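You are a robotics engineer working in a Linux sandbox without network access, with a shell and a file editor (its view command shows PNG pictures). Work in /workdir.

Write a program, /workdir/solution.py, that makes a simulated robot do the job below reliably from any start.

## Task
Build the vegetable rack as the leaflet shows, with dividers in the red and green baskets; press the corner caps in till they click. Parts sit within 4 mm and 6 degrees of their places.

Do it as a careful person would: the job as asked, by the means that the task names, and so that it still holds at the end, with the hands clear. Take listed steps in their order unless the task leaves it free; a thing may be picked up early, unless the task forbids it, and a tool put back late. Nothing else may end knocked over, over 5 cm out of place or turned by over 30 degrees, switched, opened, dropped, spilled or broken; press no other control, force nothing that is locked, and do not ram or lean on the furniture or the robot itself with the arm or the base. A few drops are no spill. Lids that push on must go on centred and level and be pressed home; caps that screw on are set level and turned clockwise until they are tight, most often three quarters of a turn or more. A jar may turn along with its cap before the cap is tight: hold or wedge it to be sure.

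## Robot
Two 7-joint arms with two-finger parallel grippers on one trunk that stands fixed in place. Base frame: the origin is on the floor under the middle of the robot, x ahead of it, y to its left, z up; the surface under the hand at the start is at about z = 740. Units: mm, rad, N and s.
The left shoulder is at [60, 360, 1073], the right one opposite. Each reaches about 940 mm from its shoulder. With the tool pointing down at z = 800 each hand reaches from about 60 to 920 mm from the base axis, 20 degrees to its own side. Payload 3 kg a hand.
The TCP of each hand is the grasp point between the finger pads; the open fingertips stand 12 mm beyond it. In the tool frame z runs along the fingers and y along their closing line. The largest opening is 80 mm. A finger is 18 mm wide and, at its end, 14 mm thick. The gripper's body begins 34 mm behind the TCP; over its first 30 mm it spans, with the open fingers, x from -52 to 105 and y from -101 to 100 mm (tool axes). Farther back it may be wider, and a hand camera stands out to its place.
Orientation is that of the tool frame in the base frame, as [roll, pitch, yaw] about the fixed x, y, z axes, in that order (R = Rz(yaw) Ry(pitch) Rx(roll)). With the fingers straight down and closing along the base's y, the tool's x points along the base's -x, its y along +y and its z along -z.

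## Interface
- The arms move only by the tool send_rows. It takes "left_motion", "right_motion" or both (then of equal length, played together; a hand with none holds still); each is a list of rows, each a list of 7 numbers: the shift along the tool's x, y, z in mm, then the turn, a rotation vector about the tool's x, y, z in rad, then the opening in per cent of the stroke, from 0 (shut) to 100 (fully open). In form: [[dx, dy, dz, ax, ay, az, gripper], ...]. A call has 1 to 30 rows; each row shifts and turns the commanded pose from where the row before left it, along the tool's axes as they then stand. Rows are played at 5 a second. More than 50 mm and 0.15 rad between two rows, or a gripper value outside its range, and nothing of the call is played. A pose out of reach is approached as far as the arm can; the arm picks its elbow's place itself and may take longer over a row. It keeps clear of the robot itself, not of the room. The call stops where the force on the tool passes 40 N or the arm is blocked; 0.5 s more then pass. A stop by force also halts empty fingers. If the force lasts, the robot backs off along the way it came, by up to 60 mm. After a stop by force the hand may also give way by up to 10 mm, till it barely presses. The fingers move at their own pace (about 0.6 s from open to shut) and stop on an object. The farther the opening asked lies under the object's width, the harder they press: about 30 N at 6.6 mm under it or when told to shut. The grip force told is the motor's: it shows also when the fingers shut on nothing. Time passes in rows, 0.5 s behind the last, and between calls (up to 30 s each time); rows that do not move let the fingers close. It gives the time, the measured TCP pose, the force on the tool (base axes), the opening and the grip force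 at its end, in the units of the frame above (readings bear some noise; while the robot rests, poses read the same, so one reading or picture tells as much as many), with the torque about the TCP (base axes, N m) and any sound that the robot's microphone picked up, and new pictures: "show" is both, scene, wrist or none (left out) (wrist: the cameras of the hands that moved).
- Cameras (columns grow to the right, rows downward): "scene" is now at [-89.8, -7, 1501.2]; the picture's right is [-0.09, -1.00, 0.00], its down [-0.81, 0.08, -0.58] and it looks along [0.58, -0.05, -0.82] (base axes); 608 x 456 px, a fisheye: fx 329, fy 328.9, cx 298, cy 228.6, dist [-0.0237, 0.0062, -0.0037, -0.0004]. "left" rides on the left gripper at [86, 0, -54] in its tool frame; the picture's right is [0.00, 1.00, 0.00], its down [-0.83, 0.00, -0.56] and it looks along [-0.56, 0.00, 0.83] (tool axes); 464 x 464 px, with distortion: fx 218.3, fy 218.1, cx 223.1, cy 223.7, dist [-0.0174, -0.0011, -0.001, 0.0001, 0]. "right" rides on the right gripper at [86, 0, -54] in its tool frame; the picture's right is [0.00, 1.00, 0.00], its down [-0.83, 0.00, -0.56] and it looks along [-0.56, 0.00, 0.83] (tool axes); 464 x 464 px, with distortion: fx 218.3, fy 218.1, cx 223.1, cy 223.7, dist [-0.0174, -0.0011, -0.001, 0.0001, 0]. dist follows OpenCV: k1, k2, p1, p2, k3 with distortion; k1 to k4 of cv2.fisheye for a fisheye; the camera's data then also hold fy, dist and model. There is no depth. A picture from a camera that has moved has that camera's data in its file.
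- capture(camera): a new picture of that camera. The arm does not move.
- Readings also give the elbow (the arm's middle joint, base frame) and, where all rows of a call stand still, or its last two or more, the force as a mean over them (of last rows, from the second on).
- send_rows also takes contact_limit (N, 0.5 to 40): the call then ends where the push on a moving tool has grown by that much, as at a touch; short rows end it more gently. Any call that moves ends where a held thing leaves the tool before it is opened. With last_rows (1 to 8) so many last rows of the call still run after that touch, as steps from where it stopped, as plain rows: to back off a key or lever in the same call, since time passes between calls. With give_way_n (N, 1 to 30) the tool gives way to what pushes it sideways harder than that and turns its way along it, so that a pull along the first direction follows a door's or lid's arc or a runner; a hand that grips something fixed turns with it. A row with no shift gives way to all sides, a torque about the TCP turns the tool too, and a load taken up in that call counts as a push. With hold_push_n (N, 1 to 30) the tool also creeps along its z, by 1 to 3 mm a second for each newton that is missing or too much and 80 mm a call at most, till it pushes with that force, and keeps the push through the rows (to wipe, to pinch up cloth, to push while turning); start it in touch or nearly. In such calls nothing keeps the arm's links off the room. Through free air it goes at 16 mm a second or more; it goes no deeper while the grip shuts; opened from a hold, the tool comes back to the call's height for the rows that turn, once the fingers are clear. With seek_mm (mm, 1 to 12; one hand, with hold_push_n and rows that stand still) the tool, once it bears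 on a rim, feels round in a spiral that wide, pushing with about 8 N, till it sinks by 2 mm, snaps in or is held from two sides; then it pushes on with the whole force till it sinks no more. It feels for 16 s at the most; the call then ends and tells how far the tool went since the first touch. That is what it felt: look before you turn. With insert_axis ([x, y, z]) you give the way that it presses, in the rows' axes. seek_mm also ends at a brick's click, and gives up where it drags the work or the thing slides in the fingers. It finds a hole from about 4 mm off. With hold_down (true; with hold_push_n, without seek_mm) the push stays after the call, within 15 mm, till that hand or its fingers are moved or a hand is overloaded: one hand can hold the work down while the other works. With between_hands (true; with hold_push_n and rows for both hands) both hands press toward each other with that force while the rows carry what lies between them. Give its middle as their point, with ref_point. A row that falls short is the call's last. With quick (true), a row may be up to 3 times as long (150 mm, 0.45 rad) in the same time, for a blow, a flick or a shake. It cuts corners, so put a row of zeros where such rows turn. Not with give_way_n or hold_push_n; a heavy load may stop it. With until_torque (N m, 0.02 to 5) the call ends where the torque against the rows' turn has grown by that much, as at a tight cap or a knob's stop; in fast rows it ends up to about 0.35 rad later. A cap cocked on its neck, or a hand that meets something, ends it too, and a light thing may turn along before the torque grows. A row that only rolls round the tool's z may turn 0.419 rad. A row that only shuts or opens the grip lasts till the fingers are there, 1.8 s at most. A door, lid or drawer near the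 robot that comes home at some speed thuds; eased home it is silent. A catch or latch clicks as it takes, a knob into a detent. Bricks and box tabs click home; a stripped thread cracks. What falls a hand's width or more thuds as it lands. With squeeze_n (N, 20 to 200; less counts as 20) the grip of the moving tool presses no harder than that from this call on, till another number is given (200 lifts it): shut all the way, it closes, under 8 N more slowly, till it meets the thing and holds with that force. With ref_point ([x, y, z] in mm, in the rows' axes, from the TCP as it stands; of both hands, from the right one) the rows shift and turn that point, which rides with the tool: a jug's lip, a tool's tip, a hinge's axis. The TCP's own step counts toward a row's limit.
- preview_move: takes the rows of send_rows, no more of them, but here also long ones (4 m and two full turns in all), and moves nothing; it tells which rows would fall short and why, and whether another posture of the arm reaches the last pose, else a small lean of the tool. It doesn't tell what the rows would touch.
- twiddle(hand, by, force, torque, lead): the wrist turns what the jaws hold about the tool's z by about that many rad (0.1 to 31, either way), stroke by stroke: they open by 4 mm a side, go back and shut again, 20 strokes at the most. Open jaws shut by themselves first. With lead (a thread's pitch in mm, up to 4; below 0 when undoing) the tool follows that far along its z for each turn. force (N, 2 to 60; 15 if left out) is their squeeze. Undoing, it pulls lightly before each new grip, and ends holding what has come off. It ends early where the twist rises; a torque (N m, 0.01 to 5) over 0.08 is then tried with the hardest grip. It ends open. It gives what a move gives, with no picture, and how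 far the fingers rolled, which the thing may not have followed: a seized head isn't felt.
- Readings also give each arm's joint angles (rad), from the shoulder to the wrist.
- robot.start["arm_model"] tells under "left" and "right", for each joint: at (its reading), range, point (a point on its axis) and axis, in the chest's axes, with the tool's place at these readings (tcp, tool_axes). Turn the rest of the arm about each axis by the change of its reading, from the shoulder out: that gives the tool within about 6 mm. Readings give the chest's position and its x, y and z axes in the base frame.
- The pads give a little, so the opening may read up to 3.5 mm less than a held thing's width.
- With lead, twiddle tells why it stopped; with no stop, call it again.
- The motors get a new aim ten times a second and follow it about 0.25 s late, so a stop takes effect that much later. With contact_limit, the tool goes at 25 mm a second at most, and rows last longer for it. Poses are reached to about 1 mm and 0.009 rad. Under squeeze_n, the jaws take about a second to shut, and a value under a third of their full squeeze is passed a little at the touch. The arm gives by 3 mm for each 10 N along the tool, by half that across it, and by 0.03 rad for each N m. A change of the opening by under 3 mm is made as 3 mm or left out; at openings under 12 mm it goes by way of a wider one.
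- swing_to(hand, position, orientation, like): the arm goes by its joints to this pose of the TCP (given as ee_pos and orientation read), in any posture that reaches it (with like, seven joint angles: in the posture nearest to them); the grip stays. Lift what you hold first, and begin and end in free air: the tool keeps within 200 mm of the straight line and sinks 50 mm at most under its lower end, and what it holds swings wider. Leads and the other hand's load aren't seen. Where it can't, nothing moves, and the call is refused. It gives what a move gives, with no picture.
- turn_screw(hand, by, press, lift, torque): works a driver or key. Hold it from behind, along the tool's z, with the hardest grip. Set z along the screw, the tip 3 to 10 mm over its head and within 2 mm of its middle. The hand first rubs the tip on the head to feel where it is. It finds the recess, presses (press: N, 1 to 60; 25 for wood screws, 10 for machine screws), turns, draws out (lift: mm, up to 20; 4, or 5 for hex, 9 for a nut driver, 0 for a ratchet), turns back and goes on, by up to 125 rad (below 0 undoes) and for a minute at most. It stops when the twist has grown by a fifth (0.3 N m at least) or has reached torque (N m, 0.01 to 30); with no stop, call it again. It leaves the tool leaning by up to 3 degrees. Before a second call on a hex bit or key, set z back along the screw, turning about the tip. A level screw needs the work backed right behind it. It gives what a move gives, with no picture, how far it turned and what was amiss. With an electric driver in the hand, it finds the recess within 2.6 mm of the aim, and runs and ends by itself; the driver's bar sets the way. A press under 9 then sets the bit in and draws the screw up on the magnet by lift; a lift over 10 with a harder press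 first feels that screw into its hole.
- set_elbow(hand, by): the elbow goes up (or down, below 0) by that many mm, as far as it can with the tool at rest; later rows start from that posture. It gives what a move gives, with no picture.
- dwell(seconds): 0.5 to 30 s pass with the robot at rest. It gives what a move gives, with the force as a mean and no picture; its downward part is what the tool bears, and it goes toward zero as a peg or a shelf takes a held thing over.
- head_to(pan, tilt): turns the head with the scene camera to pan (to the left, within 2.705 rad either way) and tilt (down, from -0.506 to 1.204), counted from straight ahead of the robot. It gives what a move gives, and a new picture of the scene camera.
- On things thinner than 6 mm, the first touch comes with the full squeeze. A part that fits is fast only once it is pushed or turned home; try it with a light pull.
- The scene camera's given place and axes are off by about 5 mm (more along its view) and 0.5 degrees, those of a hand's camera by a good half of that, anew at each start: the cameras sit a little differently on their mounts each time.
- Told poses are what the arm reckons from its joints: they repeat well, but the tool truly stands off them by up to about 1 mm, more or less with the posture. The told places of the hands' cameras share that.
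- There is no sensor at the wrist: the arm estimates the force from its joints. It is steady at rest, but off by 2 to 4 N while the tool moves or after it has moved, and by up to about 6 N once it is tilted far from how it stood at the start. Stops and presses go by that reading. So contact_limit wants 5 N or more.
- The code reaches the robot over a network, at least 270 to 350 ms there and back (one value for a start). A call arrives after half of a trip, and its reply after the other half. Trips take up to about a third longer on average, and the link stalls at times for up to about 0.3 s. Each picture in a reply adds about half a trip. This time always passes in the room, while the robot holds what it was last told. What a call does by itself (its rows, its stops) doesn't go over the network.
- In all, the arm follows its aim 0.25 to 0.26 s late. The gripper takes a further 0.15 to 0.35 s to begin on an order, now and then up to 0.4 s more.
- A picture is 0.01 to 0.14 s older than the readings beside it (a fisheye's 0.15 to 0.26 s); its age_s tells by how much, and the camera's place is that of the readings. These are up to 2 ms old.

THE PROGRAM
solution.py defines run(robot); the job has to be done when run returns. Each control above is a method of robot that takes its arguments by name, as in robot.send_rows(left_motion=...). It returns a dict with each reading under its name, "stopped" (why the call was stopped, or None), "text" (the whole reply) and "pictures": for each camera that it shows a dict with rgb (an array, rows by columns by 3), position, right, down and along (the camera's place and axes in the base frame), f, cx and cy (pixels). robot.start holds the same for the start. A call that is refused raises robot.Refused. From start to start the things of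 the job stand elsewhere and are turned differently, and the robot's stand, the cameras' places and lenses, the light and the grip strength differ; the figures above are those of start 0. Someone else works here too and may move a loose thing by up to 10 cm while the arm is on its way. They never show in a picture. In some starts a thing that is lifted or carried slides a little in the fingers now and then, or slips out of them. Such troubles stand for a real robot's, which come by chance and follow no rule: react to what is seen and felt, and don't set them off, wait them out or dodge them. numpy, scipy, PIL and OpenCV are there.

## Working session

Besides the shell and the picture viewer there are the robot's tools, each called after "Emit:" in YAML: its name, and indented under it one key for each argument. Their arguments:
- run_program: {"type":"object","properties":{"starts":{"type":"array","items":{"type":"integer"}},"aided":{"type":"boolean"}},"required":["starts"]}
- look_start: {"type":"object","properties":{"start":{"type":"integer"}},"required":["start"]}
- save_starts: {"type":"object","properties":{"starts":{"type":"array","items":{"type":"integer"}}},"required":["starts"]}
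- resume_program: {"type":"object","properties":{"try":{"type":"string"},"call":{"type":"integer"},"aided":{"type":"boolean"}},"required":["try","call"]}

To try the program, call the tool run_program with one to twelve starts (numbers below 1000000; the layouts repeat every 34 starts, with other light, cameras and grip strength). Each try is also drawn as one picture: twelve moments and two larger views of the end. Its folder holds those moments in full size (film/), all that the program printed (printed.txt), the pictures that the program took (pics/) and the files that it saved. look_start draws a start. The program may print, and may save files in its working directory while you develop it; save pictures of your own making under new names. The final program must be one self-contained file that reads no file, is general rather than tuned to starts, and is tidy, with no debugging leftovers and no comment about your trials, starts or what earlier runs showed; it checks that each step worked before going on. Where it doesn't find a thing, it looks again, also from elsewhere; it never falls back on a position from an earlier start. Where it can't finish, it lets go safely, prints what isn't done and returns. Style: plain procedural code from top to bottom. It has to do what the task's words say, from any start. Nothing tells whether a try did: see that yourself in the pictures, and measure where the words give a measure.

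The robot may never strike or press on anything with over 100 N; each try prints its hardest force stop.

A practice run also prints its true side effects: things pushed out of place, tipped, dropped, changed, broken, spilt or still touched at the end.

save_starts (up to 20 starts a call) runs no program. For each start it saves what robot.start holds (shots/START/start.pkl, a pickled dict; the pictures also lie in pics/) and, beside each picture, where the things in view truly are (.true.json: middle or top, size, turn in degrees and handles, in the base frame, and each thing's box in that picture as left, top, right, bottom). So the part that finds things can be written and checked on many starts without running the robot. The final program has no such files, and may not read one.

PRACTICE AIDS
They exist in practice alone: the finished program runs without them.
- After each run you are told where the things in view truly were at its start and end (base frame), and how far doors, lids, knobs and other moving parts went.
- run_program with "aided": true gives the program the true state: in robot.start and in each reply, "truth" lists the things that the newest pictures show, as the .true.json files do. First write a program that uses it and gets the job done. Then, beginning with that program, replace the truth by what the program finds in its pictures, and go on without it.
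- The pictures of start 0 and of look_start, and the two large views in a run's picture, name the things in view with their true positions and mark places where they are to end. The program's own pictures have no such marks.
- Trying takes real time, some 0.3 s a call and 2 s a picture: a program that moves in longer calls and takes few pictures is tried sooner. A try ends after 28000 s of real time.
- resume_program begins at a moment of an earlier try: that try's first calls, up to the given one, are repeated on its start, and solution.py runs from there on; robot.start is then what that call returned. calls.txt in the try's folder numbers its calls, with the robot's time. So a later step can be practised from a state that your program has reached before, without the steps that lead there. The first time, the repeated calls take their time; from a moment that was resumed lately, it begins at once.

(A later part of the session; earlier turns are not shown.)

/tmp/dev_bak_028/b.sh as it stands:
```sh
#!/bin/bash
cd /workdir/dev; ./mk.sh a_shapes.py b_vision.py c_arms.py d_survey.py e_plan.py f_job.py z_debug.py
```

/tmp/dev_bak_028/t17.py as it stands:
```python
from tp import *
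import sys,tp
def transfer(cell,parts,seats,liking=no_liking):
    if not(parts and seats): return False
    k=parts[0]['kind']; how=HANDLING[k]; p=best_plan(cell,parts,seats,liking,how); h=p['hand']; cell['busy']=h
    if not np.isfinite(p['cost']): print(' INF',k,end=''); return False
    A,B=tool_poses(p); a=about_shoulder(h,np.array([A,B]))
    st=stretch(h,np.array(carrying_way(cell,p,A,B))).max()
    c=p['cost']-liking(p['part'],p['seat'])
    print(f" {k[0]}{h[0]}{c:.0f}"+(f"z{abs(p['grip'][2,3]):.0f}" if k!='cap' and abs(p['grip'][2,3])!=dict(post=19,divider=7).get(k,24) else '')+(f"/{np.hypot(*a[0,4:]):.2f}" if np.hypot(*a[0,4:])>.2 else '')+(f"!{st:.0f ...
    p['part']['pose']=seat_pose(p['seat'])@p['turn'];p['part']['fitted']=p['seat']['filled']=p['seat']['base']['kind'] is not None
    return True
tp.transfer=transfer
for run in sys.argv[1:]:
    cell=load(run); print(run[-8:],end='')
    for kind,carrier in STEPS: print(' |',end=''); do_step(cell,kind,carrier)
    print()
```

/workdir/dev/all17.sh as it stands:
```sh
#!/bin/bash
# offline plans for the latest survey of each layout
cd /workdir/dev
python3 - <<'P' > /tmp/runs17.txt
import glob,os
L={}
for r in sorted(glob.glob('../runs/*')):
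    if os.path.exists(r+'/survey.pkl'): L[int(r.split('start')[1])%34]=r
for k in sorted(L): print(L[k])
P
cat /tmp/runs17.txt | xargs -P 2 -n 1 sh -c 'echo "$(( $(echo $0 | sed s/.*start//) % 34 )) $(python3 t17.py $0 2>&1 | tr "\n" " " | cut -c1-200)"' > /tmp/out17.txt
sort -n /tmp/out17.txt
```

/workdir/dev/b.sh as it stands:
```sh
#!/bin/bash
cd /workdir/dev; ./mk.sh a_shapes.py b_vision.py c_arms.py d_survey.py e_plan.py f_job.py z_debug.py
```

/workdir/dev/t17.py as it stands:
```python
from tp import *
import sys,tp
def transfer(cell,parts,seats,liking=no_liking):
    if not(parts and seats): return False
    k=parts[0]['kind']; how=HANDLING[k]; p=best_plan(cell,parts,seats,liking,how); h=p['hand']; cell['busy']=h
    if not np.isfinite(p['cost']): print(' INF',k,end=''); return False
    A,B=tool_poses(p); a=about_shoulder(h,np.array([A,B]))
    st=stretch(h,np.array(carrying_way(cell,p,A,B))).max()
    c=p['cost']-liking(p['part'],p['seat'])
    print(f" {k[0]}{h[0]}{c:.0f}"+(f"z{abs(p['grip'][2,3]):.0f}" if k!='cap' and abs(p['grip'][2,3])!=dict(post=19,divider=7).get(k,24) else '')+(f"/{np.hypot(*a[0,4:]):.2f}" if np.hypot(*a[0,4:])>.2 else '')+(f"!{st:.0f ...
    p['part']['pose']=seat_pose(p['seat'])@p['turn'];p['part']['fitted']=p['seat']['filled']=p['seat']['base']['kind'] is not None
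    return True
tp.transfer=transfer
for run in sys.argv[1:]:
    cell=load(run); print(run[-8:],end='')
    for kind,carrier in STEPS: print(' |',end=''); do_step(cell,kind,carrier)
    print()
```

```bash
cd /workdir/dev; timeout 1500 ./all17.sh > /tmp/all17.log 2>&1; cat /tmp/all17.log | cut -c1-190
```

```text
Still running in the background as job /tmp/bash_jobs.1000/a6f0d8b72c1f (pid 10847).
```

```bash
cat /tmp/all17.log | cut -c1-170; cat /workdir/dev/t17.py
```

```text
0 start272 | dr5 dr5 | pr4 pr5 pr5 pl6 | yl4 | pl6z19 pl6 pl7 pl7 | gr4 | dr5 dr6 | cl4 cl5 cr6 cr6/0.30 
1 start273 | dl5 dl5 | pl4 pl5 pr5 pr5 | yl4 | pl5 pl5 pr6 pr6 | gr4 | dr4 dl5 | cl3 cl3 cl4 cr4 
2 start274 | dr5 dr5 | pr6 cr3 pr4 pl5 pr6 | yl4 | pl5 pl6 pr6 pr7 | gr4 | dr4 dr5 | cr3 cr3 cl4 cl3 
3 start241 | dl7z8!703 dr9z9/0.22!706 | pr4 pl4 pl8/0.45 pr10/0.45 | yl5 | pl5 pr6 pl10/0.45 pr11z19/0.60 | gr12!711 | dl10z9/0.22 dr13z15/0.45 | cl4 cr4 cl9/0.45!703 cr1
4 start276 | dl5 dl5 | pl4 pl5 pl5z19 pr6 | yl4 | pl6 pl6/0.30 pl7 pl8/0.30 | gr5 | dr4 dl6 | cl4 cr4 cr5 cl7/0.30 
5 start277 | dl5 dl5 | pl4 pl5 pl5z19 pr6 | yl6 | pl6 pl6/0.30 pl7 pl7/0.30 | gr5 | dl4 dl5 | cl2 cl5/0.30 cr4 cl6 
6 start278 | dr4 dr5 | pr4 pr5 pr5 pr6 | yl4 | pl5 pr5 pr5 pl6 | gr5 | dr4 dr6 | cr3 cr3 cl4 cl3 
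7 start279 | dr4 dr5 | pr4 pr5 pl5 pl5 | yl4 | pl5 pr5 pr5 pl6 | gr5 | dr4 dr6 | cr3 cr3 cl4 cl3 
8 start280 | dr4 dr5 | pr4 pr5 pr5 pr6 | yr4 | pr5 pr5 pr6 pl6 | gr4 | dr4 dr6 | cl10/0.48 cl3 cl3 cr4 
9 start281 | dr5 dr6 | pr4 pr5 pl5 pl5 | yl4 | pl5 pr6 pr7 pr7/0.30 | gr4 | dr4 dr5 | cr4 cr5 cl5 cl5 
10 start214 | dl5 dl5 | pl6z19 cl11 pl4 pr5 pr6 | yl4 | pl5 pl6 pl7/0.30 pr8 | gr4 | dl5 dl6 | cl3 cl7/0.30 cr4 cr3 
11 start283 | dl5 dl5 | pl6z19 cl10 pl4 pr5 pr5 | yl4 | pl5 pl6 pr6 pr7 | gr4 | dr4 dl5 | cr4 cl3 cl4 cr4 
12 start284 | dr4 dr5 | pr6 pr6 pl6 dl6 cl9 pl5 | yl3 | pr5 pr5 pr6 pr7 | gr4 | dr4 dr5 | cr3 cr3 cl3 cl3 
13 start217 | dl4 dl5 | pl4 pl5 pl5z19 pr6 | yl4 | pl5 pl5 pl6z19 pr6 | gr4 | dr4 dl5 | cl3 cl4 cr4 cl5 
14 start150 | dl5 dl5 | pl6z19 cr7 pr4 pl5 pr6 | yl4 | pl5 pl6 pr6 pr7 | gr4 | dl4 dl6 | cr3 cr3 cr4 cr6 
15 start151 | dr4 dr5 | pr6 cl7 pl4 pr5 pl6 | yl3 | pl5 pr5 pr5 pr7 | gr4 | dr3 dr6 | cl3 cl3 cr3 cr3 
16 start254 | dl5 dl6 | pl6z19 cr4 pr5 pl5 pl6 | yl4 | pl5 pr6 pr7 pr7 | gr4 | dr5 dl7 | cl27 cl3 cr4 cr5 
17 start153 | dr5 dr6 | pr6 cr4 pr4 pl5 pl6 | yl4 | pl5 pr6 pl7 pl7 | gr5 | dr4 dr6 | cr3 cr3 cl4 cl5 
18 start154 | dr5 dr6 | pr6 cl4 pl5 pr5 pr6 | yl5 | pl5 pr6 pl7 pl7 | gr5 | dr4 dr5 | cl3 cl5 cr5/0.30 cr5 
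19 start155 | dr5 dr5 | pr4 pr5 pl5 pl5 | yl3 | pl5 pr6 pr6 pl6 | gr4 | dr4 dr5 | cl3 cl4 cl4 cr5/0.30 
20 start258 | dl5 dl5 | pl6z19 cr6 pr4 pl5 pr6 | yl4 | pl5 pl6 pr6 pr7 | gr4 | dr4 dl6 | cr11/0.48 cr3 cr5/0.30 cl5/0.30 
21 start157 | dr4 dr5 | pr6 cl12 pl4 pr5 pr5 | yl5 | pl5 pr5 pr6 pr7 | gr4 | dr3 dr5 | cr3 cl4 cl3 cr6 
22 start158 | dr5 dr5 | pr4 pr5 pr5 pl6 | yl4 | pl6z19 pl6 pl7 pl7 | gr5 | dr5 dr6 | cl4 cr5 cl6 cr8/0.45 
23 start159 | dr5 dr5 | pr4 pr5 pl5 pl5 | yl3 | pl5 pr6 pr6 pl6 | gr4 | dr5 dr6 | cr3 cr3 cl3 cl4 
24 start160 | dl4 dl5 | pl4 pl5 pl5z19 pr6 | yl4 | pl5 pl5 pl6z19 pr6 | gr4 | dr4 dl5 | cl3 cl3 cr4 cr3 
25 start229 | dr5 dr5 | pr4 pr5 pl5 pl5 | yl4 | pl5 pr6 pr6 pl6 | gr5 | dr4 dr5 | cr9/0.48 cr3 cr3 cl4 
26 start162 | dr5 dr5 | pr4 pr5 pr5 pl6 | yl4 | pl6z19 pl6 pl7 pl7 | gr4 | dr4 dr6 | cr3 cr4 cr5 cl5 
27 start231 | dl4 dl5 | pl4 pr5 pr5 pl5 | yl4 | pl5 pr5 pr6 pl6 | gr4 | dr5z8 dl8z8 | cl3 cr3 cr4 cl5 
28 start130 | dr5 dr5 | pr4 pr5 pr5 pl6 | yl4 | pl6z19 pl6 pl7 pl7 | gr5 | dr4 dr6 | cr4 cr4 cr5 cl6 
29 start131 | dr4 dr5 | pr6 pr6 pr6 cl7/0.30 pl5 | yl4 | pr5 pr5 pr6 pr6 | gr4 | dr3 dr5 | cr3 cr3 cl3 cl3 
30 _start64 | dr5 dr5 | pr6 cr4 pr4 pl5 pr6 | yl4 | pl5 pl6 pr6 pr7 | gr4 | dr5 dr6 | cr3 cr3 cl4 cl5/0.30 
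31 start133 | dl5 dl5 | pl6 cl14/0.45 pl5 pl6 pl7z19 | yl4 | pl6 pl6/0.30 pl7 pl8/0.30 | gr5 | dl4 dl5 | cl4 cl5 cl5 cl5 
32 start304 | dl4 dl5 | pl6z19 pl6z19 pr6 dr6 cr10/0.30 pr5 | yl4 | pl4 pl5 pl6 pl7 | gr5 | dl5 dl5 | cl3 cl3 cr4 cr3 
33 start135 | dl5 dl5 | pl4 pl5 pl5z19 pr6 | yl5 | pl6 pl6/0.30 pl7 pl8/0.30 | gr5 | dl4 dl5 | cr4 cr5/0.30 cr5 cr6 
from tp import *
import sys,tp
def transfer(cell,parts,seats,liking=no_liking):
    if not(parts and seats): return False
    k=parts[0]['kind']; how=HANDLING[k]; p=best_plan(cell,parts,seats,liking,how); h=p['hand']; cell['busy']=h
    if not np.isfinite(p['cost']): print(' INF',k,end=''); return False
    A,B=tool_poses(p); a=about_shoulder(h,np.array([A,B]))
    st=stretch(h,np.array(carrying_way(cell,p,A,B))).max()
    c=p['cost']-liking(p['part'],p['seat'])
    print(f" {k[0]}{h[0]}{c:.0f}"+(f"z{abs(p['grip'][2,3]):.0f}" if k!='cap' and abs(p['grip'][2,3])!=dict(post=19,divider=7).get(k,24) else '')+(f"/{np.hypot(*a[0,4:]):.2f}" if np.hypot(*a[0,4:])>.2 else '')+(f"!{st:.0f}" if st>700 else ''),end='')
    p['part']['pose']=seat_pose(p['seat'])@p['turn'];p['part']['fitted']=p['seat']['filled']=p['seat']['base']['kind'] is not None
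    return True
tp.transfer=transfer
for run in sys.argv[1:]:
    cell=load(run); print(run[-8:],end='')
    for kind,carrier in STEPS: print(' |',end=''); do_step(cell,kind,carrier)
    print()
```

```bash
cd /workdir/dev; ./b.sh; cat sm.py nl.sh
```

```text
built
import sys,re,glob,numpy as np
def nums(s): return [float(x) for x in re.findall(r'-?\d+\.?\d*(?:e-?\d+)?',s)]
for run in sorted(sum([glob.glob('/workdir/runs/'+a+'*') for a in sys.argv[1:]],[])):
    try: L=open(run+'/log.txt').read().split('\n')
    except Exception: continue
    out=[];Q={}
    for n,l in enumerate(L):
        l=re.sub(' +',' ',l); w=l.split(' '); bad=False
        if w[0] in('PRE','HELD','RACK','HOME','CAL'):
            q=float(w[2]); v=nums(l[l.index('['):].split('|')[0])
            if not(w[0]=='RACK' and q==0): Q.setdefault(w[0],[]).append(q); bad=q<.6
            if w[0]!='CAL': bad|=max(map(abs,v[:3]))>(4 if w[0] in('RACK','PRE') else 3)
            if w[0] in('HELD','HOME'): bad|=max(map(abs,v[3:6]))>.05
        elif w[0]=='DOWN': bad='False True' not in l or abs(float(w[-1]))>3
        elif w[0]=='FIND': bad=.5<float(w[2])<.68 and w[1] not in('yellow','green')
        elif w[0] in('HITCH','PREVIEW','NOTE'): bad=True
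        elif w[0].isdigit(): bad=('stopped' in l and 'as much as was asked' not in l) or ('heard' in l and 'snap' not in l) or 'reach' in l
        if bad: out.append(f'   {n+1}: '+(l[:190] if not w[0].isdigit() else ' '.join(w[:9])+' '+l[l.rindex(']'):][:120]))
    print(run.split('/')[-1],L[-2][:40],{k:min(v) for k,v in Q.items()}); print('\n'.join(out[:14])) if out else None
#!/bin/bash
# non-call lines of a log: nl.sh run [tail]
grep -n -v "^[0-9]* \(l\|r\|capture\|swing_to\|head_to\) " /workdir/runs/$1/log.txt | grep -v ":FIND\|:CAL" | tail -${2:-20} | sed 's/np.float64//g; s/array//g; s/np.True_/T/g; s/np.False_/F/g; s/  */ /g; s/[()]//g' | cut -c1-${3:-250}
```

Emit:
run_program:
  starts: [304,272,316,317,318,322,327,335,337,342]
  aided: true

```text
start 304: the program ran to its end; ended at 847 s after 351 calls; force stops 0; side effects: none; picture: runs/040_start304/film.png
truly, at the start (base frame, mm): yellow rack basket middle [570.0, 345.0, 777.0], turned -90.0 degrees; green rack basket middle [632.0, -219.0, 777.0], turned 153.0 degrees; rack post middle [435.0, 220.0, 800.0], turned -90.0 degrees; rack post middle [435.0, 285.0, 800.0], turned -90.0 degrees; rack post middle [365.0, 220.0, 800.0], turned -90.0 degrees; rack post middle [365.0, 285.0, 800.0], turned -90.0 degrees; rack post middle [435.0, -80.0, 800.0], turned -90.0 degrees; rack post middle [435.0, -145.0, 800.0], turned -90.0 degrees; rack post middle [365.0, -80.0, 800.0], turned -90.0 degrees; rack post middle [365.0, -145.0, 800.0], turned -90.0 degrees; basket divider middle [400.0, 145.0, 780.0], turned -90.0 degrees; basket divider middle [400.0, 95.0, 780.0], turned -90.0 degrees; basket divider middle [400.0, 45.0, 780.0], turned -90.0 degrees; basket divider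 middle [400.0, -5.0, 780.0], turned -90.0 degrees; corner cap middle [395.0, 415.0, 765.0], turned 105.0 degrees; corner cap middle [447.0, 391.0, 765.0], turned -14.0 degrees
truly, at the end (base frame, mm): yellow rack basket middle [570.0, 69.0, 895.0], turned -90.0 degrees; green rack basket middle [571.0, 70.0, 1005.0], turned -90.0 degrees; rack post middle [513.0, 173.0, 950.0], turned -104.0 degrees; rack post middle [628.0, 173.0, 950.0], turned -89.0 degrees; rack post middle [512.0, -33.0, 950.0], turned -104.0 degrees; rack post middle [628.0, 172.0, 840.0], turned -59.0 degrees; rack post middle [512.0, 172.0, 840.0], turned -60.0 degrees; rack post middle [512.0, -34.0, 840.0], turned -90.0 degrees; basket divider middle [571.0, 106.0, 1012.0], turned -90.0 degrees; basket divider middle [571.0, 105.0, 792.0], turned -90.0 degrees; basket divider middle [570.0, 33.0, 792.0], turned -90.0 degrees; basket divider middle [570.0, 35.0, 1012.0], turned -90.0 degrees; corner cap middle [629.0, 173.0, 1032.0], turned 74.0 degrees; corner cap middle [513.0, 173.0, 1032.0], turned -44.0 degrees; corner cap middle [629.0, -33.0, 1032.0], turned -41.0 degrees; corner cap middle [513.0, -33.0, 1032.0], turned -106.0 degrees
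Trying again, as the right arm stopped: stopped in row 4 (right hand): the held thing left the tool; the commanded pose is now the measured one.
Trying again, as the yellow basket wasn't gripped.
The rack is built; 4 clicks were heard.

start 272: the program ran to its end; ended at 1031 s after 423 calls; force stops 0; side effects: none; picture: runs/040_start272/film.png
truly, at the start (base frame, mm): yellow rack basket middle [520.0, 195.0, 777.0], turned -90.0 degrees; green rack basket middle [558.0, -379.0, 777.0], turned -152.0 degrees; rack post middle [385.0, 70.0, 800.0], turned -90.0 degrees; rack post middle [385.0, 135.0, 800.0], turned -90.0 degrees; rack post middle [315.0, 70.0, 800.0], turned -90.0 degrees; rack post middle [315.0, 135.0, 800.0], turned -90.0 degrees; rack post middle [385.0, -230.0, 800.0], turned -90.0 degrees; rack post middle [385.0, -295.0, 800.0], turned -90.0 degrees; rack post middle [315.0, -230.0, 800.0], turned -90.0 degrees; rack post middle [315.0, -295.0, 800.0], turned -90.0 degrees; basket divider middle [350.0, -5.0, 780.0], turned -90.0 degrees; basket divider middle [350.0, -55.0, 780.0], turned -90.0 degrees; basket divider middle [350.0, -105.0, 780.0], turned -90.0 degrees; basket divider middle [350.0, -155.0, 780.0], turned -90.0 degrees; corner cap middle [384.0, 305.0, 765.0], turned 124.0 degrees; corner cap middle [276.0, 280.0, 765.0], turned -112.0 degrees
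truly, at the end (base frame, mm): yellow rack basket middle [521.0, -82.0, 895.0], turned -90.0 degrees; green rack basket middle [522.0, -82.0, 1005.0], turned -90.0 degrees; rack post middle [463.0, 22.0, 840.0], turned -113.0 degrees; rack post middle [464.0, 22.0, 950.0], turned -75.0 degrees; rack post middle [580.0, 21.0, 950.0], turned -89.0 degrees; rack post middle [462.0, -184.0, 840.0], turned -90.0 degrees; rack post middle [463.0, -184.0, 950.0], turned -75.0 degrees; basket divider middle [521.0, -45.0, 1012.0], turned -91.0 degrees; basket divider middle [520.0, -45.0, 792.0], turned -90.0 degrees; basket divider middle [520.0, -117.0, 792.0], turned -90.0 degrees; basket divider middle [522.0, -118.0, 1012.0], turned -90.0 degrees; corner cap middle [580.0, 21.0, 1032.0], turned 109.0 degrees; corner cap middle [464.0, 22.0, 1032.0], turned 94.0 degrees; corner cap middle [463.0, -184.0, 1032.0], turned -101.0 degrees; corner cap middle [579.0, -185.0, 1032.0], turned 23.0 degrees; chai holder middle [380.0, 740.0, 749.0], turned -90.0 degrees
Trying again, as the post wasn't seen where it had been.
Trying again, as the divider doesn't sit in its place.
Trying again, as the cap wasn't seen where it had been.
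The rack is built; 4 clicks were heard.

start 316: the program ran to its end; ended at 700 s after 280 calls; force stops 0; side effects: none; picture: runs/040_start316/film.png
truly, at the start (base frame, mm): yellow rack basket middle [548.0, 374.0, 777.0], turned 77.0 degrees; green rack basket middle [606.0, -233.0, 777.0], turned 57.0 degrees; rack post middle [385.0, 220.0, 800.0], turned -90.0 degrees; rack post middle [385.0, 285.0, 800.0], turned -90.0 degrees; rack post middle [315.0, 220.0, 800.0], turned -90.0 degrees; rack post middle [315.0, 285.0, 800.0], turned -90.0 degrees; rack post middle [385.0, -80.0, 800.0], turned -90.0 degrees; rack post middle [385.0, -145.0, 800.0], turned -90.0 degrees; rack post middle [315.0, -80.0, 800.0], turned -90.0 degrees; rack post middle [315.0, -145.0, 800.0], turned -90.0 degrees; basket divider middle [350.0, 145.0, 780.0], turned -90.0 degrees; basket divider middle [350.0, 95.0, 780.0], turned -90.0 degrees; basket divider middle [350.0, 45.0, 780.0], turned -90.0 degrees; basket divider middle [350.0, -5.0, 780.0], turned -90.0 degrees; corner cap middle [303.0, 433.0, 765.0], turned 85.0 degrees; corner cap middle [399.0, 408.0, 765.0], turned -78.0 degrees
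truly, at the end (base frame, mm): yellow rack basket middle [521.0, 70.0, 895.0], turned -90.0 degrees; green rack basket middle [521.0, 70.0, 1005.0], turned 90.0 degrees; rack post middle [463.0, 173.0, 840.0], turned -90.0 degrees; rack post middle [578.0, 173.0, 840.0], turned -90.0 degrees; rack post middle [463.0, 173.0, 950.0], turned -90.0 degrees; rack post middle [462.0, -33.0, 840.0], turned -74.0 degrees; rack post middle [578.0, -33.0, 840.0], turned -89.0 degrees; rack post middle [463.0, -33.0, 950.0], turned -60.0 degrees; rack post middle [579.0, -33.0, 950.0], turned -60.0 degrees; basket divider middle [521.0, 107.0, 1012.0], turned -90.0 degrees; basket divider middle [520.0, 105.0, 792.0], turned -90.0 degrees; basket divider middle [521.0, 34.0, 1012.0], turned -90.0 degrees; corner cap middle [579.0, 173.0, 1032.0], turned 40.0 degrees; corner cap middle [463.0, 173.0, 1032.0], turned 132.0 degrees; corner cap middle [579.0, -33.0, 1032.0], turned 63.0 degrees; corner cap middle [463.0, -33.0, 1032.0], turned -18.0 degrees
The rack is built; 4 clicks were heard.

start 317: the program ran to its end; ended at 765 s after 316 calls; force stops 1, the hardest at 40 N; side effects: none; picture: runs/040_start317/film.png
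truly, at the start (base frame, mm): yellow rack basket middle [570.0, 295.0, 777.0], turned -90.0 degrees; green rack basket middle [640.0, -308.0, 777.0], turned -134.0 degrees; rack post middle [435.0, 170.0, 800.0], turned -90.0 degrees; rack post middle [435.0, 235.0, 800.0], turned -90.0 degrees; rack post middle [365.0, 170.0, 800.0], turned -90.0 degrees; rack post middle [365.0, 235.0, 800.0], turned -90.0 degrees; rack post middle [435.0, -130.0, 800.0], turned -90.0 degrees; rack post middle [435.0, -195.0, 800.0], turned -90.0 degrees; rack post middle [365.0, -130.0, 800.0], turned -90.0 degrees; rack post middle [365.0, -195.0, 800.0], turned -90.0 degrees; basket divider middle [400.0, 95.0, 780.0], turned -90.0 degrees; basket divider middle [400.0, 45.0, 780.0], turned -90.0 degrees; basket divider middle [400.0, -5.0, 780.0], turned -90.0 degrees; basket divider middle [400.0, -55.0, 780.0], turned -90.0 degrees; corner cap middle [454.0, 362.0, 765.0], turned -23.0 degrees; corner cap middle [306.0, 67.0, 753.0], turned 37.0 degrees
truly, at the end (base frame, mm): yellow rack basket middle [571.0, 20.0, 895.0], turned -90.0 degrees; green rack basket middle [572.0, 20.0, 1005.0], turned -90.0 degrees; rack post middle [513.0, 123.0, 840.0], turned -90.0 degrees; rack post middle [514.0, 123.0, 950.0], turned -90.0 degrees; rack post middle [630.0, 122.0, 950.0], turned -75.0 degrees; rack post middle [629.0, 122.0, 840.0], turned -60.0 degrees; rack post middle [513.0, -83.0, 840.0], turned -75.0 degrees; rack post middle [513.0, -83.0, 950.0], turned -90.0 degrees; basket divider middle [572.0, 56.0, 1012.0], turned -91.0 degrees; basket divider middle [571.0, -17.0, 792.0], turned -90.0 degrees; basket divider middle [572.0, -16.0, 1012.0], turned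 -90.0 degrees; corner cap middle [514.0, 123.0, 1032.0], turned -112.0 degrees; corner cap middle [630.0, 122.0, 1032.0], turned -8.0 degrees; corner cap middle [513.0, -83.0, 1032.0], turned -164.0 degrees; corner cap middle [629.0, -84.0, 1032.0], turned -31.0 degrees; chai holder middle [430.0, 840.0, 749.0], turned -90.0 degrees
Trying again, as the left arm stopped: stopped in row 3 (left hand): the force on the tool passed its limit at 40 N (the readings are from after the stop); the commanded pose is now the measured one.
The rack is built; 4 clicks were heard.

start 318: the program ran to its end; ended at 747 s after 305 calls; force stops 0; side effects: none; picture: runs/040_start318/film.png
truly, at the start (base frame, mm): yellow rack basket middle [670.0, 245.0, 777.0], turned -90.0 degrees; green rack basket middle [666.0, -391.0, 777.0], turned -102.0 degrees; rack post middle [535.0, 120.0, 800.0], turned -90.0 degrees; rack post middle [535.0, 185.0, 800.0], turned -90.0 degrees; rack post middle [465.0, 120.0, 800.0], turned -90.0 degrees; rack post middle [465.0, 185.0, 800.0], turned -90.0 degrees; rack post middle [535.0, -180.0, 800.0], turned -90.0 degrees; rack post middle [535.0, -245.0, 800.0], turned -90.0 degrees; rack post middle [465.0, -180.0, 800.0], turned -90.0 degrees; rack post middle [465.0, -245.0, 800.0], turned -90.0 degrees; basket divider middle [500.0, 45.0, 780.0], turned -90.0 degrees; basket divider middle [500.0, -5.0, 780.0], turned -90.0 degrees; basket divider middle [500.0, -55.0, 780.0], turned -90.0 degrees; basket divider middle [500.0, -105.0, 780.0], turned -90.0 degrees; corner cap middle [405.0, 318.0, 753.0], turned 61.0 degrees; corner cap middle [575.0, 82.0, 765.0], turned 179.0 degrees
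truly, at the end (base frame, mm): yellow rack basket middle [671.0, -31.0, 895.0], turned -90.0 degrees; green rack basket middle [671.0, -31.0, 1005.0], turned -90.0 degrees; rack post middle [612.0, -133.0, 840.0], turned -121.0 degrees; rack post middle [729.0, 72.0, 840.0], turned -75.0 degrees; rack post middle [613.0, 73.0, 840.0], turned -89.0 degrees; rack post middle [613.0, -134.0, 950.0], turned -90.0 degrees; rack post middle [613.0, 72.0, 950.0], turned -75.0 degrees; rack post middle [729.0, 72.0, 950.0], turned -105.0 degrees; basket divider middle [672.0, 6.0, 1012.0], turned -90.0 degrees; basket divider middle [671.0, -67.0, 1012.0], turned -90.0 degrees; corner cap middle [729.0, 72.0, 1032.0], turned 47.0 degrees; corner cap middle [613.0, 72.0, 1032.0], turned 103.0 degrees; corner cap middle [613.0, -134.0, 1032.0], turned 175.0 degrees; corner cap middle [729.0, -134.0, 1032.0], turned 114.0 degrees
The rack is built; 4 clicks were heard.

start 322: the program ran to its end; ended at 861 s after 363 calls; force stops 0; side effects: none; picture: runs/040_start322/film.png
truly, at the start (base frame, mm): yellow rack basket middle [520.0, 295.0, 777.0], turned -90.0 degrees; green rack basket middle [526.0, -306.0, 777.0], turned 88.0 degrees; rack post middle [385.0, 170.0, 800.0], turned -90.0 degrees; rack post middle [385.0, 235.0, 800.0], turned -90.0 degrees; rack post middle [315.0, 170.0, 800.0], turned -90.0 degrees; rack post middle [315.0, 235.0, 800.0], turned -90.0 degrees; rack post middle [385.0, -130.0, 800.0], turned -90.0 degrees; rack post middle [385.0, -195.0, 800.0], turned -90.0 degrees; rack post middle [315.0, -130.0, 800.0], turned -90.0 degrees; rack post middle [315.0, -195.0, 800.0], turned -90.0 degrees; basket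 divider middle [350.0, 95.0, 780.0], turned -90.0 degrees; basket divider middle [350.0, 45.0, 780.0], turned -90.0 degrees; basket divider middle [350.0, -5.0, 780.0], turned -90.0 degrees; basket divider middle [350.0, -55.0, 780.0], turned -90.0 degrees; corner cap middle [397.0, 354.0, 765.0], turned 135.0 degrees; corner cap middle [256.0, 321.0, 753.0], turned 21.0 degrees
truly, at the end (base frame, mm): yellow rack basket middle [521.0, 20.0, 895.0], turned -90.0 degrees; green rack basket middle [520.0, 20.0, 1005.0], turned 90.0 degrees; rack post middle [579.0, 123.0, 840.0], turned -75.0 degrees; rack post middle [462.0, 123.0, 950.0], turned -105.0 degrees; rack post middle [578.0, 123.0, 950.0], turned -120.0 degrees; rack post middle [463.0, 123.0, 840.0], turned -75.0 degrees; rack post middle [463.0, -83.0, 840.0], turned -76.0 degrees; rack post middle [462.0, -83.0, 950.0], turned -90.0 degrees; basket divider middle [520.0, 56.0, 1012.0], turned -90.0 degrees; basket divider middle [522.0, 56.0, 792.0], turned -90.0 degrees; basket divider middle [521.0, -17.0, 792.0], turned -90.0 degrees; basket divider middle [520.0, -17.0, 1012.0], turned -90.0 degrees; corner cap middle [463.0, 123.0, 1032.0], turned 74.0 degrees; corner cap middle [579.0, 122.0, 1032.0], turned 35.0 degrees; corner cap middle [578.0, -84.0, 1032.0], turned -170.0 degrees; corner cap middle [462.0, -83.0, 1032.0], turned 101.0 degrees
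Trying again, as the left arm stopped: out of reach.
The rack is built; 4 clicks were heard.

start 327: the program ran to its end; ended at 741 s after 295 calls; force stops 0; side effects: none; picture: runs/040_start327/film.png
truly, at the start (base frame, mm): yellow rack basket middle [638.0, 276.0, 777.0], turned 81.0 degrees; green rack basket middle [642.0, -444.0, 777.0], turned 4.0 degrees; rack post middle [485.0, 70.0, 800.0], turned -90.0 degrees; rack post middle [485.0, 135.0, 800.0], turned -90.0 degrees; rack post middle [415.0, 70.0, 800.0], turned -90.0 degrees; rack post middle [415.0, 135.0, 800.0], turned -90.0 degrees; rack post middle [485.0, -230.0, 800.0], turned -90.0 degrees; rack post middle [485.0, -295.0, 800.0], turned -90.0 degrees; rack post middle [415.0, -230.0, 800.0], turned -90.0 degrees; rack post middle [415.0, -295.0, 800.0], turned -90.0 degrees; basket divider middle [450.0, -5.0, 780.0], turned -90.0 degrees; basket divider middle [450.0, -55.0, 780.0], turned -90.0 degrees; basket divider middle [450.0, -105.0, 780.0], turned -90.0 degrees; basket divider middle [450.0, -155.0, 780.0], turned -90.0 degrees; corner cap middle [453.0, 251.0, 765.0], turned 14.0 degrees; corner cap middle [357.0, 194.0, 753.0], turned 116.0 degrees
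truly, at the end (base frame, mm): yellow rack basket middle [621.0, -80.0, 895.0], turned 90.0 degrees; green rack basket middle [622.0, -80.0, 1005.0], turned 90.0 degrees; rack post middle [563.0, 23.0, 840.0], turned -91.0 degrees; rack post middle [563.0, 23.0, 950.0], turned -105.0 degrees; rack post middle [679.0, 23.0, 950.0], turned -106.0 degrees; rack post middle [679.0, 23.0, 840.0], turned -75.0 degrees; rack post middle [562.0, -183.0, 840.0], turned -75.0 degrees; rack post middle [563.0, -183.0, 950.0], turned -76.0 degrees; basket divider middle [621.0, -43.0, 1012.0], turned -90.0 degrees; basket divider middle [621.0, -116.0, 792.0], turned -90.0 degrees; basket divider middle [622.0, -116.0, 1012.0], turned -90.0 degrees; corner cap middle [564.0, 23.0, 1032.0], turned -91.0 degrees; corner cap middle [680.0, -183.0, 1032.0], turned 71.0 degrees; corner cap middle [564.0, -183.0, 1032.0], turned 177.0 degrees; corner cap middle [680.0, 23.0, 1032.0], turned -37.0 degrees; chai holder middle [480.0, 740.0, 749.0], turned -90.0 degrees
The rack is built; 4 clicks were heard.

start 335: the program ran to its end; ended at 311 s after 103 calls; force stops 0; side effects: none; picture: runs/040_start335/film.png
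truly, at the start (base frame, mm): yellow rack basket middle [620.0, 195.0, 777.0], turned -90.0 degrees; green rack basket middle [672.0, -338.0, 777.0], turned 29.0 degrees; rack post middle [485.0, 70.0, 800.0], turned -90.0 degrees; rack post middle [485.0, 135.0, 800.0], turned -90.0 degrees; rack post middle [415.0, 70.0, 800.0], turned -90.0 degrees; rack post middle [415.0, 135.0, 800.0], turned -90.0 degrees; rack post middle [485.0, -230.0, 800.0], turned -90.0 degrees; rack post middle [485.0, -295.0, 800.0], turned -90.0 degrees; rack post middle [415.0, -230.0, 800.0], turned -90.0 degrees; rack post middle [415.0, -295.0, 800.0], turned -90.0 degrees; basket divider middle [450.0, -5.0, 780.0], turned -90.0 degrees; basket divider middle [450.0, -55.0, 780.0], turned -90.0 degrees; basket divider middle [450.0, -105.0, 780.0], turned -90.0 degrees; basket divider middle [450.0, -155.0, 780.0], turned -90.0 degrees; corner cap middle [466.0, 28.0, 765.0], turned 37.0 degrees; corner cap middle [475.0, 193.0, 765.0], turned -151.0 degrees
truly, at the end (base frame, mm): yellow rack basket middle [620.0, 195.0, 777.0], turned -90.0 degrees; green rack basket middle [672.0, -338.0, 777.0], turned 29.0 degrees; rack post middle [485.0, 70.0, 800.0], turned -90.0 degrees; rack post middle [485.0, 135.0, 800.0], turned -90.0 degrees; rack post middle [415.0, 70.0, 800.0], turned -90.0 degrees; rack post middle [415.0, 135.0, 800.0], turned -90.0 degrees; rack post middle [485.0, -230.0, 800.0], turned -90.0 degrees; rack post middle [485.0, -295.0, 800.0], turned -90.0 degrees; rack post middle [415.0, -230.0, 800.0], turned -90.0 degrees; rack post middle [415.0, -295.0, 800.0], turned -90.0 degrees; basket divider middle [450.0, -5.0, 780.0], turned -90.0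 degrees; basket divider middle [450.0, -55.0, 780.0], turned -90.0 degrees; basket divider middle [450.0, -105.0, 780.0], turned -90.0 degrees; basket divider middle [450.0, -155.0, 780.0], turned -90.0 degrees; corner cap middle [466.0, 28.0, 765.0], turned 37.0 degrees; corner cap middle [475.0, 193.0, 765.0], turned -151.0 degrees
Stopped, as a cap can't be found. Not done: dividers on the red basket, posts on the red basket, yellow basket on the red basket, posts on the yellow basket, green basket on the yellow basket, dividers on the green basket, caps on the green basket.

start 337: the program ran to its end; ended at 760 s after 318 calls; force stops 0; side effects: none; picture: runs/040_start337/film.png
truly, at the start (base frame, mm): yellow rack basket middle [486.0, 432.0, 777.0], turned -18.0 degrees; green rack basket middle [538.0, -224.0, 777.0], turned 77.0 degrees; rack post middle [385.0, 220.0, 800.0], turned -90.0 degrees; rack post middle [385.0, 285.0, 800.0], turned -90.0 degrees; rack post middle [315.0, 220.0, 800.0], turned -90.0 degrees; rack post middle [315.0, 285.0, 800.0], turned -90.0 degrees; rack post middle [385.0, -80.0, 800.0], turned -90.0 degrees; rack post middle [385.0, -145.0, 800.0], turned -90.0 degrees; rack post middle [315.0, -80.0, 800.0], turned -90.0 degrees; rack post middle [315.0, -145.0, 800.0], turned -90.0 degrees; basket divider middle [350.0, 145.0, 780.0], turned -90.0 degrees; basket divider middle [350.0, 95.0, 780.0], turned -90.0 degrees; basket divider middle [350.0, 45.0, 780.0], turned -90.0 degrees; basket divider middle [350.0, -5.0, 780.0], turned -90.0 degrees; corner cap middle [619.0, 244.0, 753.0], turned -96.0 degrees; corner cap middle [250.0, 135.0, 753.0], turned -9.0 degrees
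truly, at the end (base frame, mm): yellow rack basket middle [520.0, 69.0, 895.0], turned -90.0 degrees; green rack basket middle [520.0, 68.0, 1005.0], turned 90.0 degrees; rack post middle [462.0, -33.0, 840.0], turned -105.0 degrees; rack post middle [462.0, 173.0, 840.0], turned -89.0 degrees; rack post middle [462.0, 172.0, 950.0], turned -88.0 degrees; rack post middle [578.0, 172.0, 950.0], turned -121.0 degrees; rack post middle [578.0, 173.0, 840.0], turned 49.0 degrees; rack post middle [462.0, -34.0, 950.0], turned -60.0 degrees; basket divider middle [519.0, 104.0, 1012.0], turned -90.0 degrees; basket divider middle [520.0, 33.0, 792.0], turned -90.0 degrees; basket divider middle [520.0, 32.0, 1012.0], turned -90.0 degrees; corner cap middle [578.0, 172.0, 1032.0], turned 127.0 degrees; corner cap middle [462.0, 171.0, 1032.0], turned -114.0 degrees; corner cap middle [462.0, -35.0, 1032.0], turned -69.0 degrees; corner cap middle [578.0, -34.0, 1032.0], turned 94.0 degrees; enamel tumbler middle [545.0, 785.0, 778.0], turned -90.0 degrees
Trying again, as the left arm stopped: stopped in row 4 (left hand): the held thing left the tool; the commanded pose is now the measured one.
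The rack is built; 4 clicks were heard.

start 342: the program ran to its end; ended at 716 s after 289 calls; force stops 0; side effects: none; picture: runs/040_start342/film.png
truly, at the start (base frame, mm): yellow rack basket middle [569.0, 272.0, 777.0], turned -78.0 degrees; green rack basket middle [583.0, -366.0, 777.0], turned 93.0 degrees; rack post middle [435.0, 120.0, 800.0], turned -90.0 degrees; rack post middle [435.0, 185.0, 800.0], turned -90.0 degrees; rack post middle [365.0, 120.0, 800.0], turned -90.0 degrees; rack post middle [365.0, 185.0, 800.0], turned -90.0 degrees; rack post middle [435.0, -180.0, 800.0], turned -90.0 degrees; rack post middle [435.0, -245.0, 800.0], turned -90.0 degrees; rack post middle [365.0, -180.0, 800.0], turned -90.0 degrees; rack post middle [365.0, -245.0, 800.0], turned -90.0 degrees; basket divider middle [400.0, 45.0, 780.0], turned -90.0 degrees; basket divider middle [400.0, -5.0, 780.0], turned -90.0 degrees; basket divider middle [400.0, -55.0, 780.0], turned -90.0 degrees; basket divider middle [400.0, -105.0, 780.0], turned -90.0 degrees; corner cap middle [391.0, 304.0, 765.0], turned -131.0 degrees; corner cap middle [403.0, 248.0, 765.0], turned 132.0 degrees
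truly, at the end (base frame, mm): yellow rack basket middle [570.0, -30.0, 895.0], turned -90.0 degrees; green rack basket middle [571.0, -30.0, 1005.0], turned 90.0 degrees; rack post middle [512.0, 73.0, 840.0], turned -89.0 degrees; rack post middle [513.0, 73.0, 950.0], turned -104.0 degrees; rack post middle [629.0, 73.0, 950.0], turned -75.0 degrees; rack post middle [628.0, 73.0, 840.0], turned -75.0 degrees; rack post middle [512.0, -133.0, 840.0], turned -90.0 degrees; rack post middle [512.0, -133.0, 950.0], turned -90.0 degrees; basket divider middle [571.0, -66.0, 1012.0], turned -90.0 degrees; basket divider middle [570.0, -66.0, 792.0], turned -90.0 degrees; basket divider middle [572.0, 6.0, 1012.0], turned -90.0 degrees; corner cap middle [629.0, 73.0, 1032.0], turned -175.0 degrees; corner cap middle [513.0, 73.0, 1032.0], turned 12.0 degrees; corner cap middle [629.0, -133.0, 1032.0], turned 84.0 degrees; corner cap middle [513.0, -133.0, 1032.0], turned -15.0 degrees; chai holder middle [430.0, 790.0, 749.0], turned -90.0 degrees
The rack is built; 4 clicks were heard.
```

```bash
cd /workdir/dev; python3 sm.py 040 | cut -c1-230 | sed 's/np.float64//g; s/array//g; s/np.True_/T/g; s/np.False_/F/g' | head -90; grep "FIND cap" ../runs/040_start335/log.txt
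```

```text
040_start272 cpu 264.535689639 real 1189.072232246399 {'CAL': 0.87, 'PRE': 0.11, 'HELD': 0.59, 'RACK': 0.81, 'HOME': 0.62}
   114: PRE post 0.52 [0.05 0.4 0.01] | err [0.48 0.22 0.19] tilt 0/0
   115: HITCH the post wasn't seen where it had been
   123: NOTE rack 0.65 [-0.46 -0.78 0.14] 
   130: NOTE search post [ 385.42 -295.18 752. ] [((0.44), ([ 258.36, -173.52, 777.32]), (-0.92), F), ((0.42), ([ 384.9 , -292.47, 811.91]), np.float6
   137: NOTE search post [ 329.74 -370.65 752. ] [((0.73), ([ 385.78, -294.93, 800.52]), (1.0), T), ((0.71), ([ 385.61, -294.73, 801.07]), (-
   144: NOTE search post [ 385.78 -294.93 800.52] [((0.73), ([ 385.68, -294.94, 800.26]), (1.0), T), ((0.72), ([ 385.73, -294.99, 801.05]), (
   145: NOTE found post 0.73 [ 385.68 -294.94 800.26] 1.0 | err [0.68 0.06 0.26] tilt 0/0
   149: PRE post 0.51 [0.24 0.46 0.02] | err [0.92 0.52 0.28] tilt 0/0
   154: HELD post 0.59 [-0.02 -0.39 0.34] [-0. 0. -0.] | err [0.65 0.46 1.16] tilt 0/1
   175: DOWN post False True 28.9
   178: HELD post 0.84 [-0.06 0.66 28.5 ] [-0. 0.02 0. ] | err [0.17 0.78 0.32] tilt 1/0
   186: DOWN post True True -0.1
   329: HOME divider 0.83 [ 0.12 -1.35 -3.23] [-0. -0. 0.] | err [ 0.35 -1.21 -3.23] tilt 0/0
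   347: HOME divider 0.83 [-0.54 -1.15 -3.53] [ 0. 0. -0.] | err [ 0.01 -1.42 -3.52] tilt 0/0
040_start304 cpu 209.669812729 real 1049.697779655456 {'CAL': 0.72, 'PRE': 0.74, 'HELD': 0.76, 'RACK': 0.86, 'HOME': 0.83}
   136: 91 r 10 t 253.5 [451.9, -137.3, 922.5] [-3.136, ] stopped in row 4 (right hand): the held thing left the tool; the commanded pose is now the measured one
   137: HITCH the right arm stopped: stopped in row 4 (right hand): the held thing left the tool; the commanded pose is now the measured one
   147: NOTE rack 0.82 [-0.13 0.33 0.43] 
   155: NOTE search post [ 451.96 -137.4 752. ] [((0.8), ([ 428.75, -142.7 , 799.88]), (-0.98), T), ((0.79), ([ 428.73, -142.69, 799.9 ]), (-
   156: NOTE found post 0.8 [ 428.75 -142.7 799.88] -0.98 | err [-0.25 -0.7 -0.12] tilt 10/10
   226: NOTE missed 0.9667118229373346 0.0
   227: HITCH the yellow basket wasn't gripped
   236: NOTE rack 0.8 [-1.11 1.63 0.44] 
   243: NOTE search yellow [569.34 344.01 752. ] [((0.84), ([526.85, 380.57, 802.6 ]), (1.0), T), ((0.79), ([526.87, 380.59, 802.65]), (1.0),
   250: NOTE search yellow [526.85 380.57 802.6 ] [((0.84), ([526.84, 380.43, 802.45]), (1.0), T), ((0.79), ([526.84, 380.44, 802.52]), (1.0)
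   251: NOTE found yellow 0.84 [526.84 380.43 802.45] 1.0 | err [-1.17 -0.58 0.45] tilt 0/0
040_start316 cpu 173.800971516 real 940.8607039451599 {'CAL': 0.8, 'PRE': 0.6, 'HELD': 0.69, 'RACK': 0.85, 'HOME': 0.71}
040_start317 cpu 198.535003819 real 1037.616508960723 {'CAL': 0.85, 'PRE': 0.72, 'HELD': 0.73, 'RACK': 0.83, 'HOME': 0.81}
   185: 130 l 8 11 t 333.3 [637.0, 293.9, 811.7] ] stops so far: 1, the hardest at 40 N stopped in row 3 (left hand): the force on the tool passed its limit at 40 N (the
   186: HITCH the left arm stopped: stopped in row 3 (left hand): the force on the tool passed its limit at 40 N (the readings are from after the stop); the commanded pose is now the measured one
   194: NOTE rack 0.81 [ 0.95 -0.64 0.09] 
   201: NOTE search yellow [569.82 294.29 752. ] [((0.84), ([557.54, 333.63, 801.93]), (1.0), T), ((0.79), ([557.57, 333.64, 801.91]), (1.0),
   208: NOTE search yellow [557.54 333.63 801.93] [((0.84), ([557.54, 333.57, 802.11]), (1.0), T), ((0.79), ([557.54, 333.59, 802.13]), (1.0)
   209: NOTE found yellow 0.84 [557.54 333.57 802.11] 1.0 | err [ 0.53 -0.45 0.11] tilt 0/0
040_start318 cpu 186.797514917 real 1030.518263339996 {'CAL': 0.87, 'PRE': 0.72, 'HELD': 0.66, 'RACK': 0.87, 'HOME': 0.61}
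   171: DOWN cap False True 6.1
   177: DOWN cap True True 0.2
   273: HELD post 0.66 [ 1.74 0.91 21.84] [-0. 0.04 0. ] | err [ 1.41 2.07 -0.55] tilt 2/0
040_start322 cpu 189.568991459 real 1063.403851747512 {'CAL': 0.9, 'PRE': 0.72, 'HELD': 0.74, 'RACK': 0.71, 'HOME': 0.74}
   56: FIND cap 0.63 [ 246.5 -175.72 752.55] 0.0 True
   64: NOTE search cap [ 246.5 -175.72 752. ] [((0.72), ([ 247.33, -175.42, 752.31]), (-0.0), T), ((0.56), ([ 248.78, -176.58, 748.76]), (-0
   71: NOTE search cap [ 247.33 -175.42 752.31] [((0.75), ([ 247.7 , -174.97, 752.41]), (-0.0), T), ((0.68), ([ 247.67, -175.09, 752.23]), (
   72: NOTE found cap 0.75 [ 247.7 -174.97 752.41] -0.0 | err [ -9.8 -495.88 -0.59] tilt 90/0
   338: 250 l 28 t 622.5 [367.4, -136.9, 953.0] [2.365, ] left hand out of reach, approached as far as the arm can: row 17 (row 17: the arm would meet the other arm; short by 1
   339: HITCH the left arm stopped: out of reach
   354: NOTE rack 0.8 [0.13 0.35 0.08] | err [-0.49 -0.91 0.08] tilt 0/0
   363: NOTE search cap [ 248.49 -174.23 752. ] [((0.73), ([ 246.81, -174.84, 752.15]), (-0.0), T), ((0.56), ([ 248.17, -176. , 748.66]), (-0
   370: NOTE search cap [ 246.81 -174.84 752.15] [((0.74), ([ 247.23, -174.58, 752.47]), (-0.0), T), ((0.65), ([ 247.23, -174.58, 752.5 ]), (
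   371: NOTE found cap 0.74 [ 247.23 -174.58 752.47] -0.0 | err [ -10.26 -495.43 -0.53] tilt 90/0
   435: PREVIEW 12
   437: PREVIEW 12
   439: PREVIEW 12
   440: PREVIEW 12
040_start327 cpu 174.897290095 real 1032.833214521408 {'CAL': 0.88, 'PRE': 0.78, 'HELD': 0.67, 'RACK': 0.84, 'HOME': 0.71}
   171: HELD post 0.83 [-1.01 -0.75 16.05] [-0. 0.02 0. ] | err [ 1.51 0.92 -1.06] tilt 1/0
040_start335 cpu 104.166149177 real 502.1448900699615 {'CAL': 0.87}
   54: FIND cap 0.63 [474.9 193.26 763.91] 1.0 True
   62: NOTE search yellow [639.51 -78.78 752. ] [((0.23), ([612.87, 69.27, 803.61]), (-0.74), False)]
   69: NOTE search yellow [429.51 -78.78 752. ] [((0.35), ([555.3 , 71.35, 832.08]), (-0.88), False), ((0.35), ([533.32, 77.46, 829.67]), (-0.88), 
   77: NOTE search yellow [639.51 211.22 752. ] [((0.72), ([619.44, 195.16, 801.77]), (1.0), T), ((0.49), ([619.38, 171.13, 801.79]), (1.0),
   78: NOTE found yellow 0.72 [619.44 195.16 801.77] 1.0 | err [-0.57 0.17 -0.23] tilt 0/0
   85: NOTE search cap [474.9 193.26 752. ] [((0.71), ([474.74, 193.08, 763.78]), (1.0), T), ((0.61), ([474.94, 193.5 , 763.48]), (1.0), np.
   92: NOTE search cap [474.74 193.08 763.78] [((0.5), ([476.55, 191.98, 763.96]), (0.95), T), ((0.5), ([476.63, 191.96, 764.03]), (0.94), n
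   99: NOTE search cap [429.51 211.22 752. ] [((0.53), ([474.62, 192.76, 763.31]), (1.0), T), ((0.53), ([474.57, 192.88, 763.26]), (1.0), np
   106: NOTE search cap [639.51 211.22 752. ] [((0.8), ([474.5 , 192.72, 763.98]), (1.0), T), ((0.71), ([477.36, 192.93, 773.49]), (-0.83), n
   113: NOTE search cap [474.5 192.72 763.98] [((0.55), ([474.47, 193.18, 763.69]), (1.0), T), ((0.53), ([474.26, 192.93, 763.62]), (1.0), np
   121: NOTE search cap [429.51 -78.78 752. ] [((0.54), ([483.02, 67.83, 776.45]), (0.0), T), ((0.32), ([ 311.57, -168.65, 776.45]), (0.0), n
   128: NOTE search cap [639.51 -78.78 752. ] [((0.31), ([ 480.45, -121.99, 752.53]), (0.0), T), ((0.29), ([ 489.76, -111.86, 759.68]), (0.18
   135: NOTE search cap [ 429.51 -368.78 752. ] [((0.45), ([ 592.87, -427.37, 764.56]), (0.0), T), ((0.32), ([ 318.87, -491.57, 764.58]), (0.
   142: NOTE search cap [ 639.51 -368.78 752. ] [((0.36), ([ 675.71, -398.41, 764.58]), (0.0), F), ((0.15), ([ 657.94, -211.09, 773.83]), (-
040_start337 cpu 182.809907411 real 1001.150240182876 {'CAL': 0.86, 'PRE': 0.7, 'HELD': 0.73, 'RACK': 0.87, 'HOME': 0.73}
   57: FIND cap 0.53 [610.11 236.55 764.72] -0.0 True
   134: HELD post 0.88 [-2.57 0.15 19.13] [-0. 0.05 -0. ] | err [ 0.23 -0.21 -1.3 ] tilt 3/2
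   170: 117 l 17 t 297.6 [393.2, -135.6, 922.6] [-3.136, ] stopped in row 4 (left hand): the held thing left the tool; the commanded pose is now the measured one
   171: HITCH the left arm stopped: stopped in row 4 (left hand): the held thing left the tool; the commanded pose is now the measured one
   180: NOTE rack 0.82 [ 0.02 -0.46 -0.2 ] 
   188: NOTE search post [ 393.14 -135.79 752. ] [((0.77), ([ 366.09, -150.22, 803.04]), (-0.88), T), ((0.77), ([ 366.16, -150.16, 802.94]), 
   189: NOTE found post 0.77 [ 366.09 -150.22 803.04] -0.88 | err [-0.91 0.78 0.04] tilt 28/28
   250: HELD post 0.82 [-8.52 -0.16 27.94] [-0. 0.01 -0. ] | err [ 0.33 0.59 -0.41] tilt 1/0
   390: PREVIEW 9
040_start342 cpu 172.788494106 real 983.8303823471069 {'CAL': 0.56, 'PRE': 0.8, 'HELD': 0.81, 'RACK': 0.86, 'HOME': 0.72}
   6: CAL left 0.56 [571.1 -35.35 792.42]
FIND cap 0.8 [465.91  28.62 763.95] 1.0 True
FIND cap 0.76 [ 394.37 -393.59  763.92] 1.0 True
FIND cap 0.7 [ 355.4  -266.71  752.11] 1.0 True
FIND cap 0.63 [474.9  193.26 763.91] 1.0 True
FIND cap 0.21 [ 259.82 -312.85  751.01] 0.47 False
```

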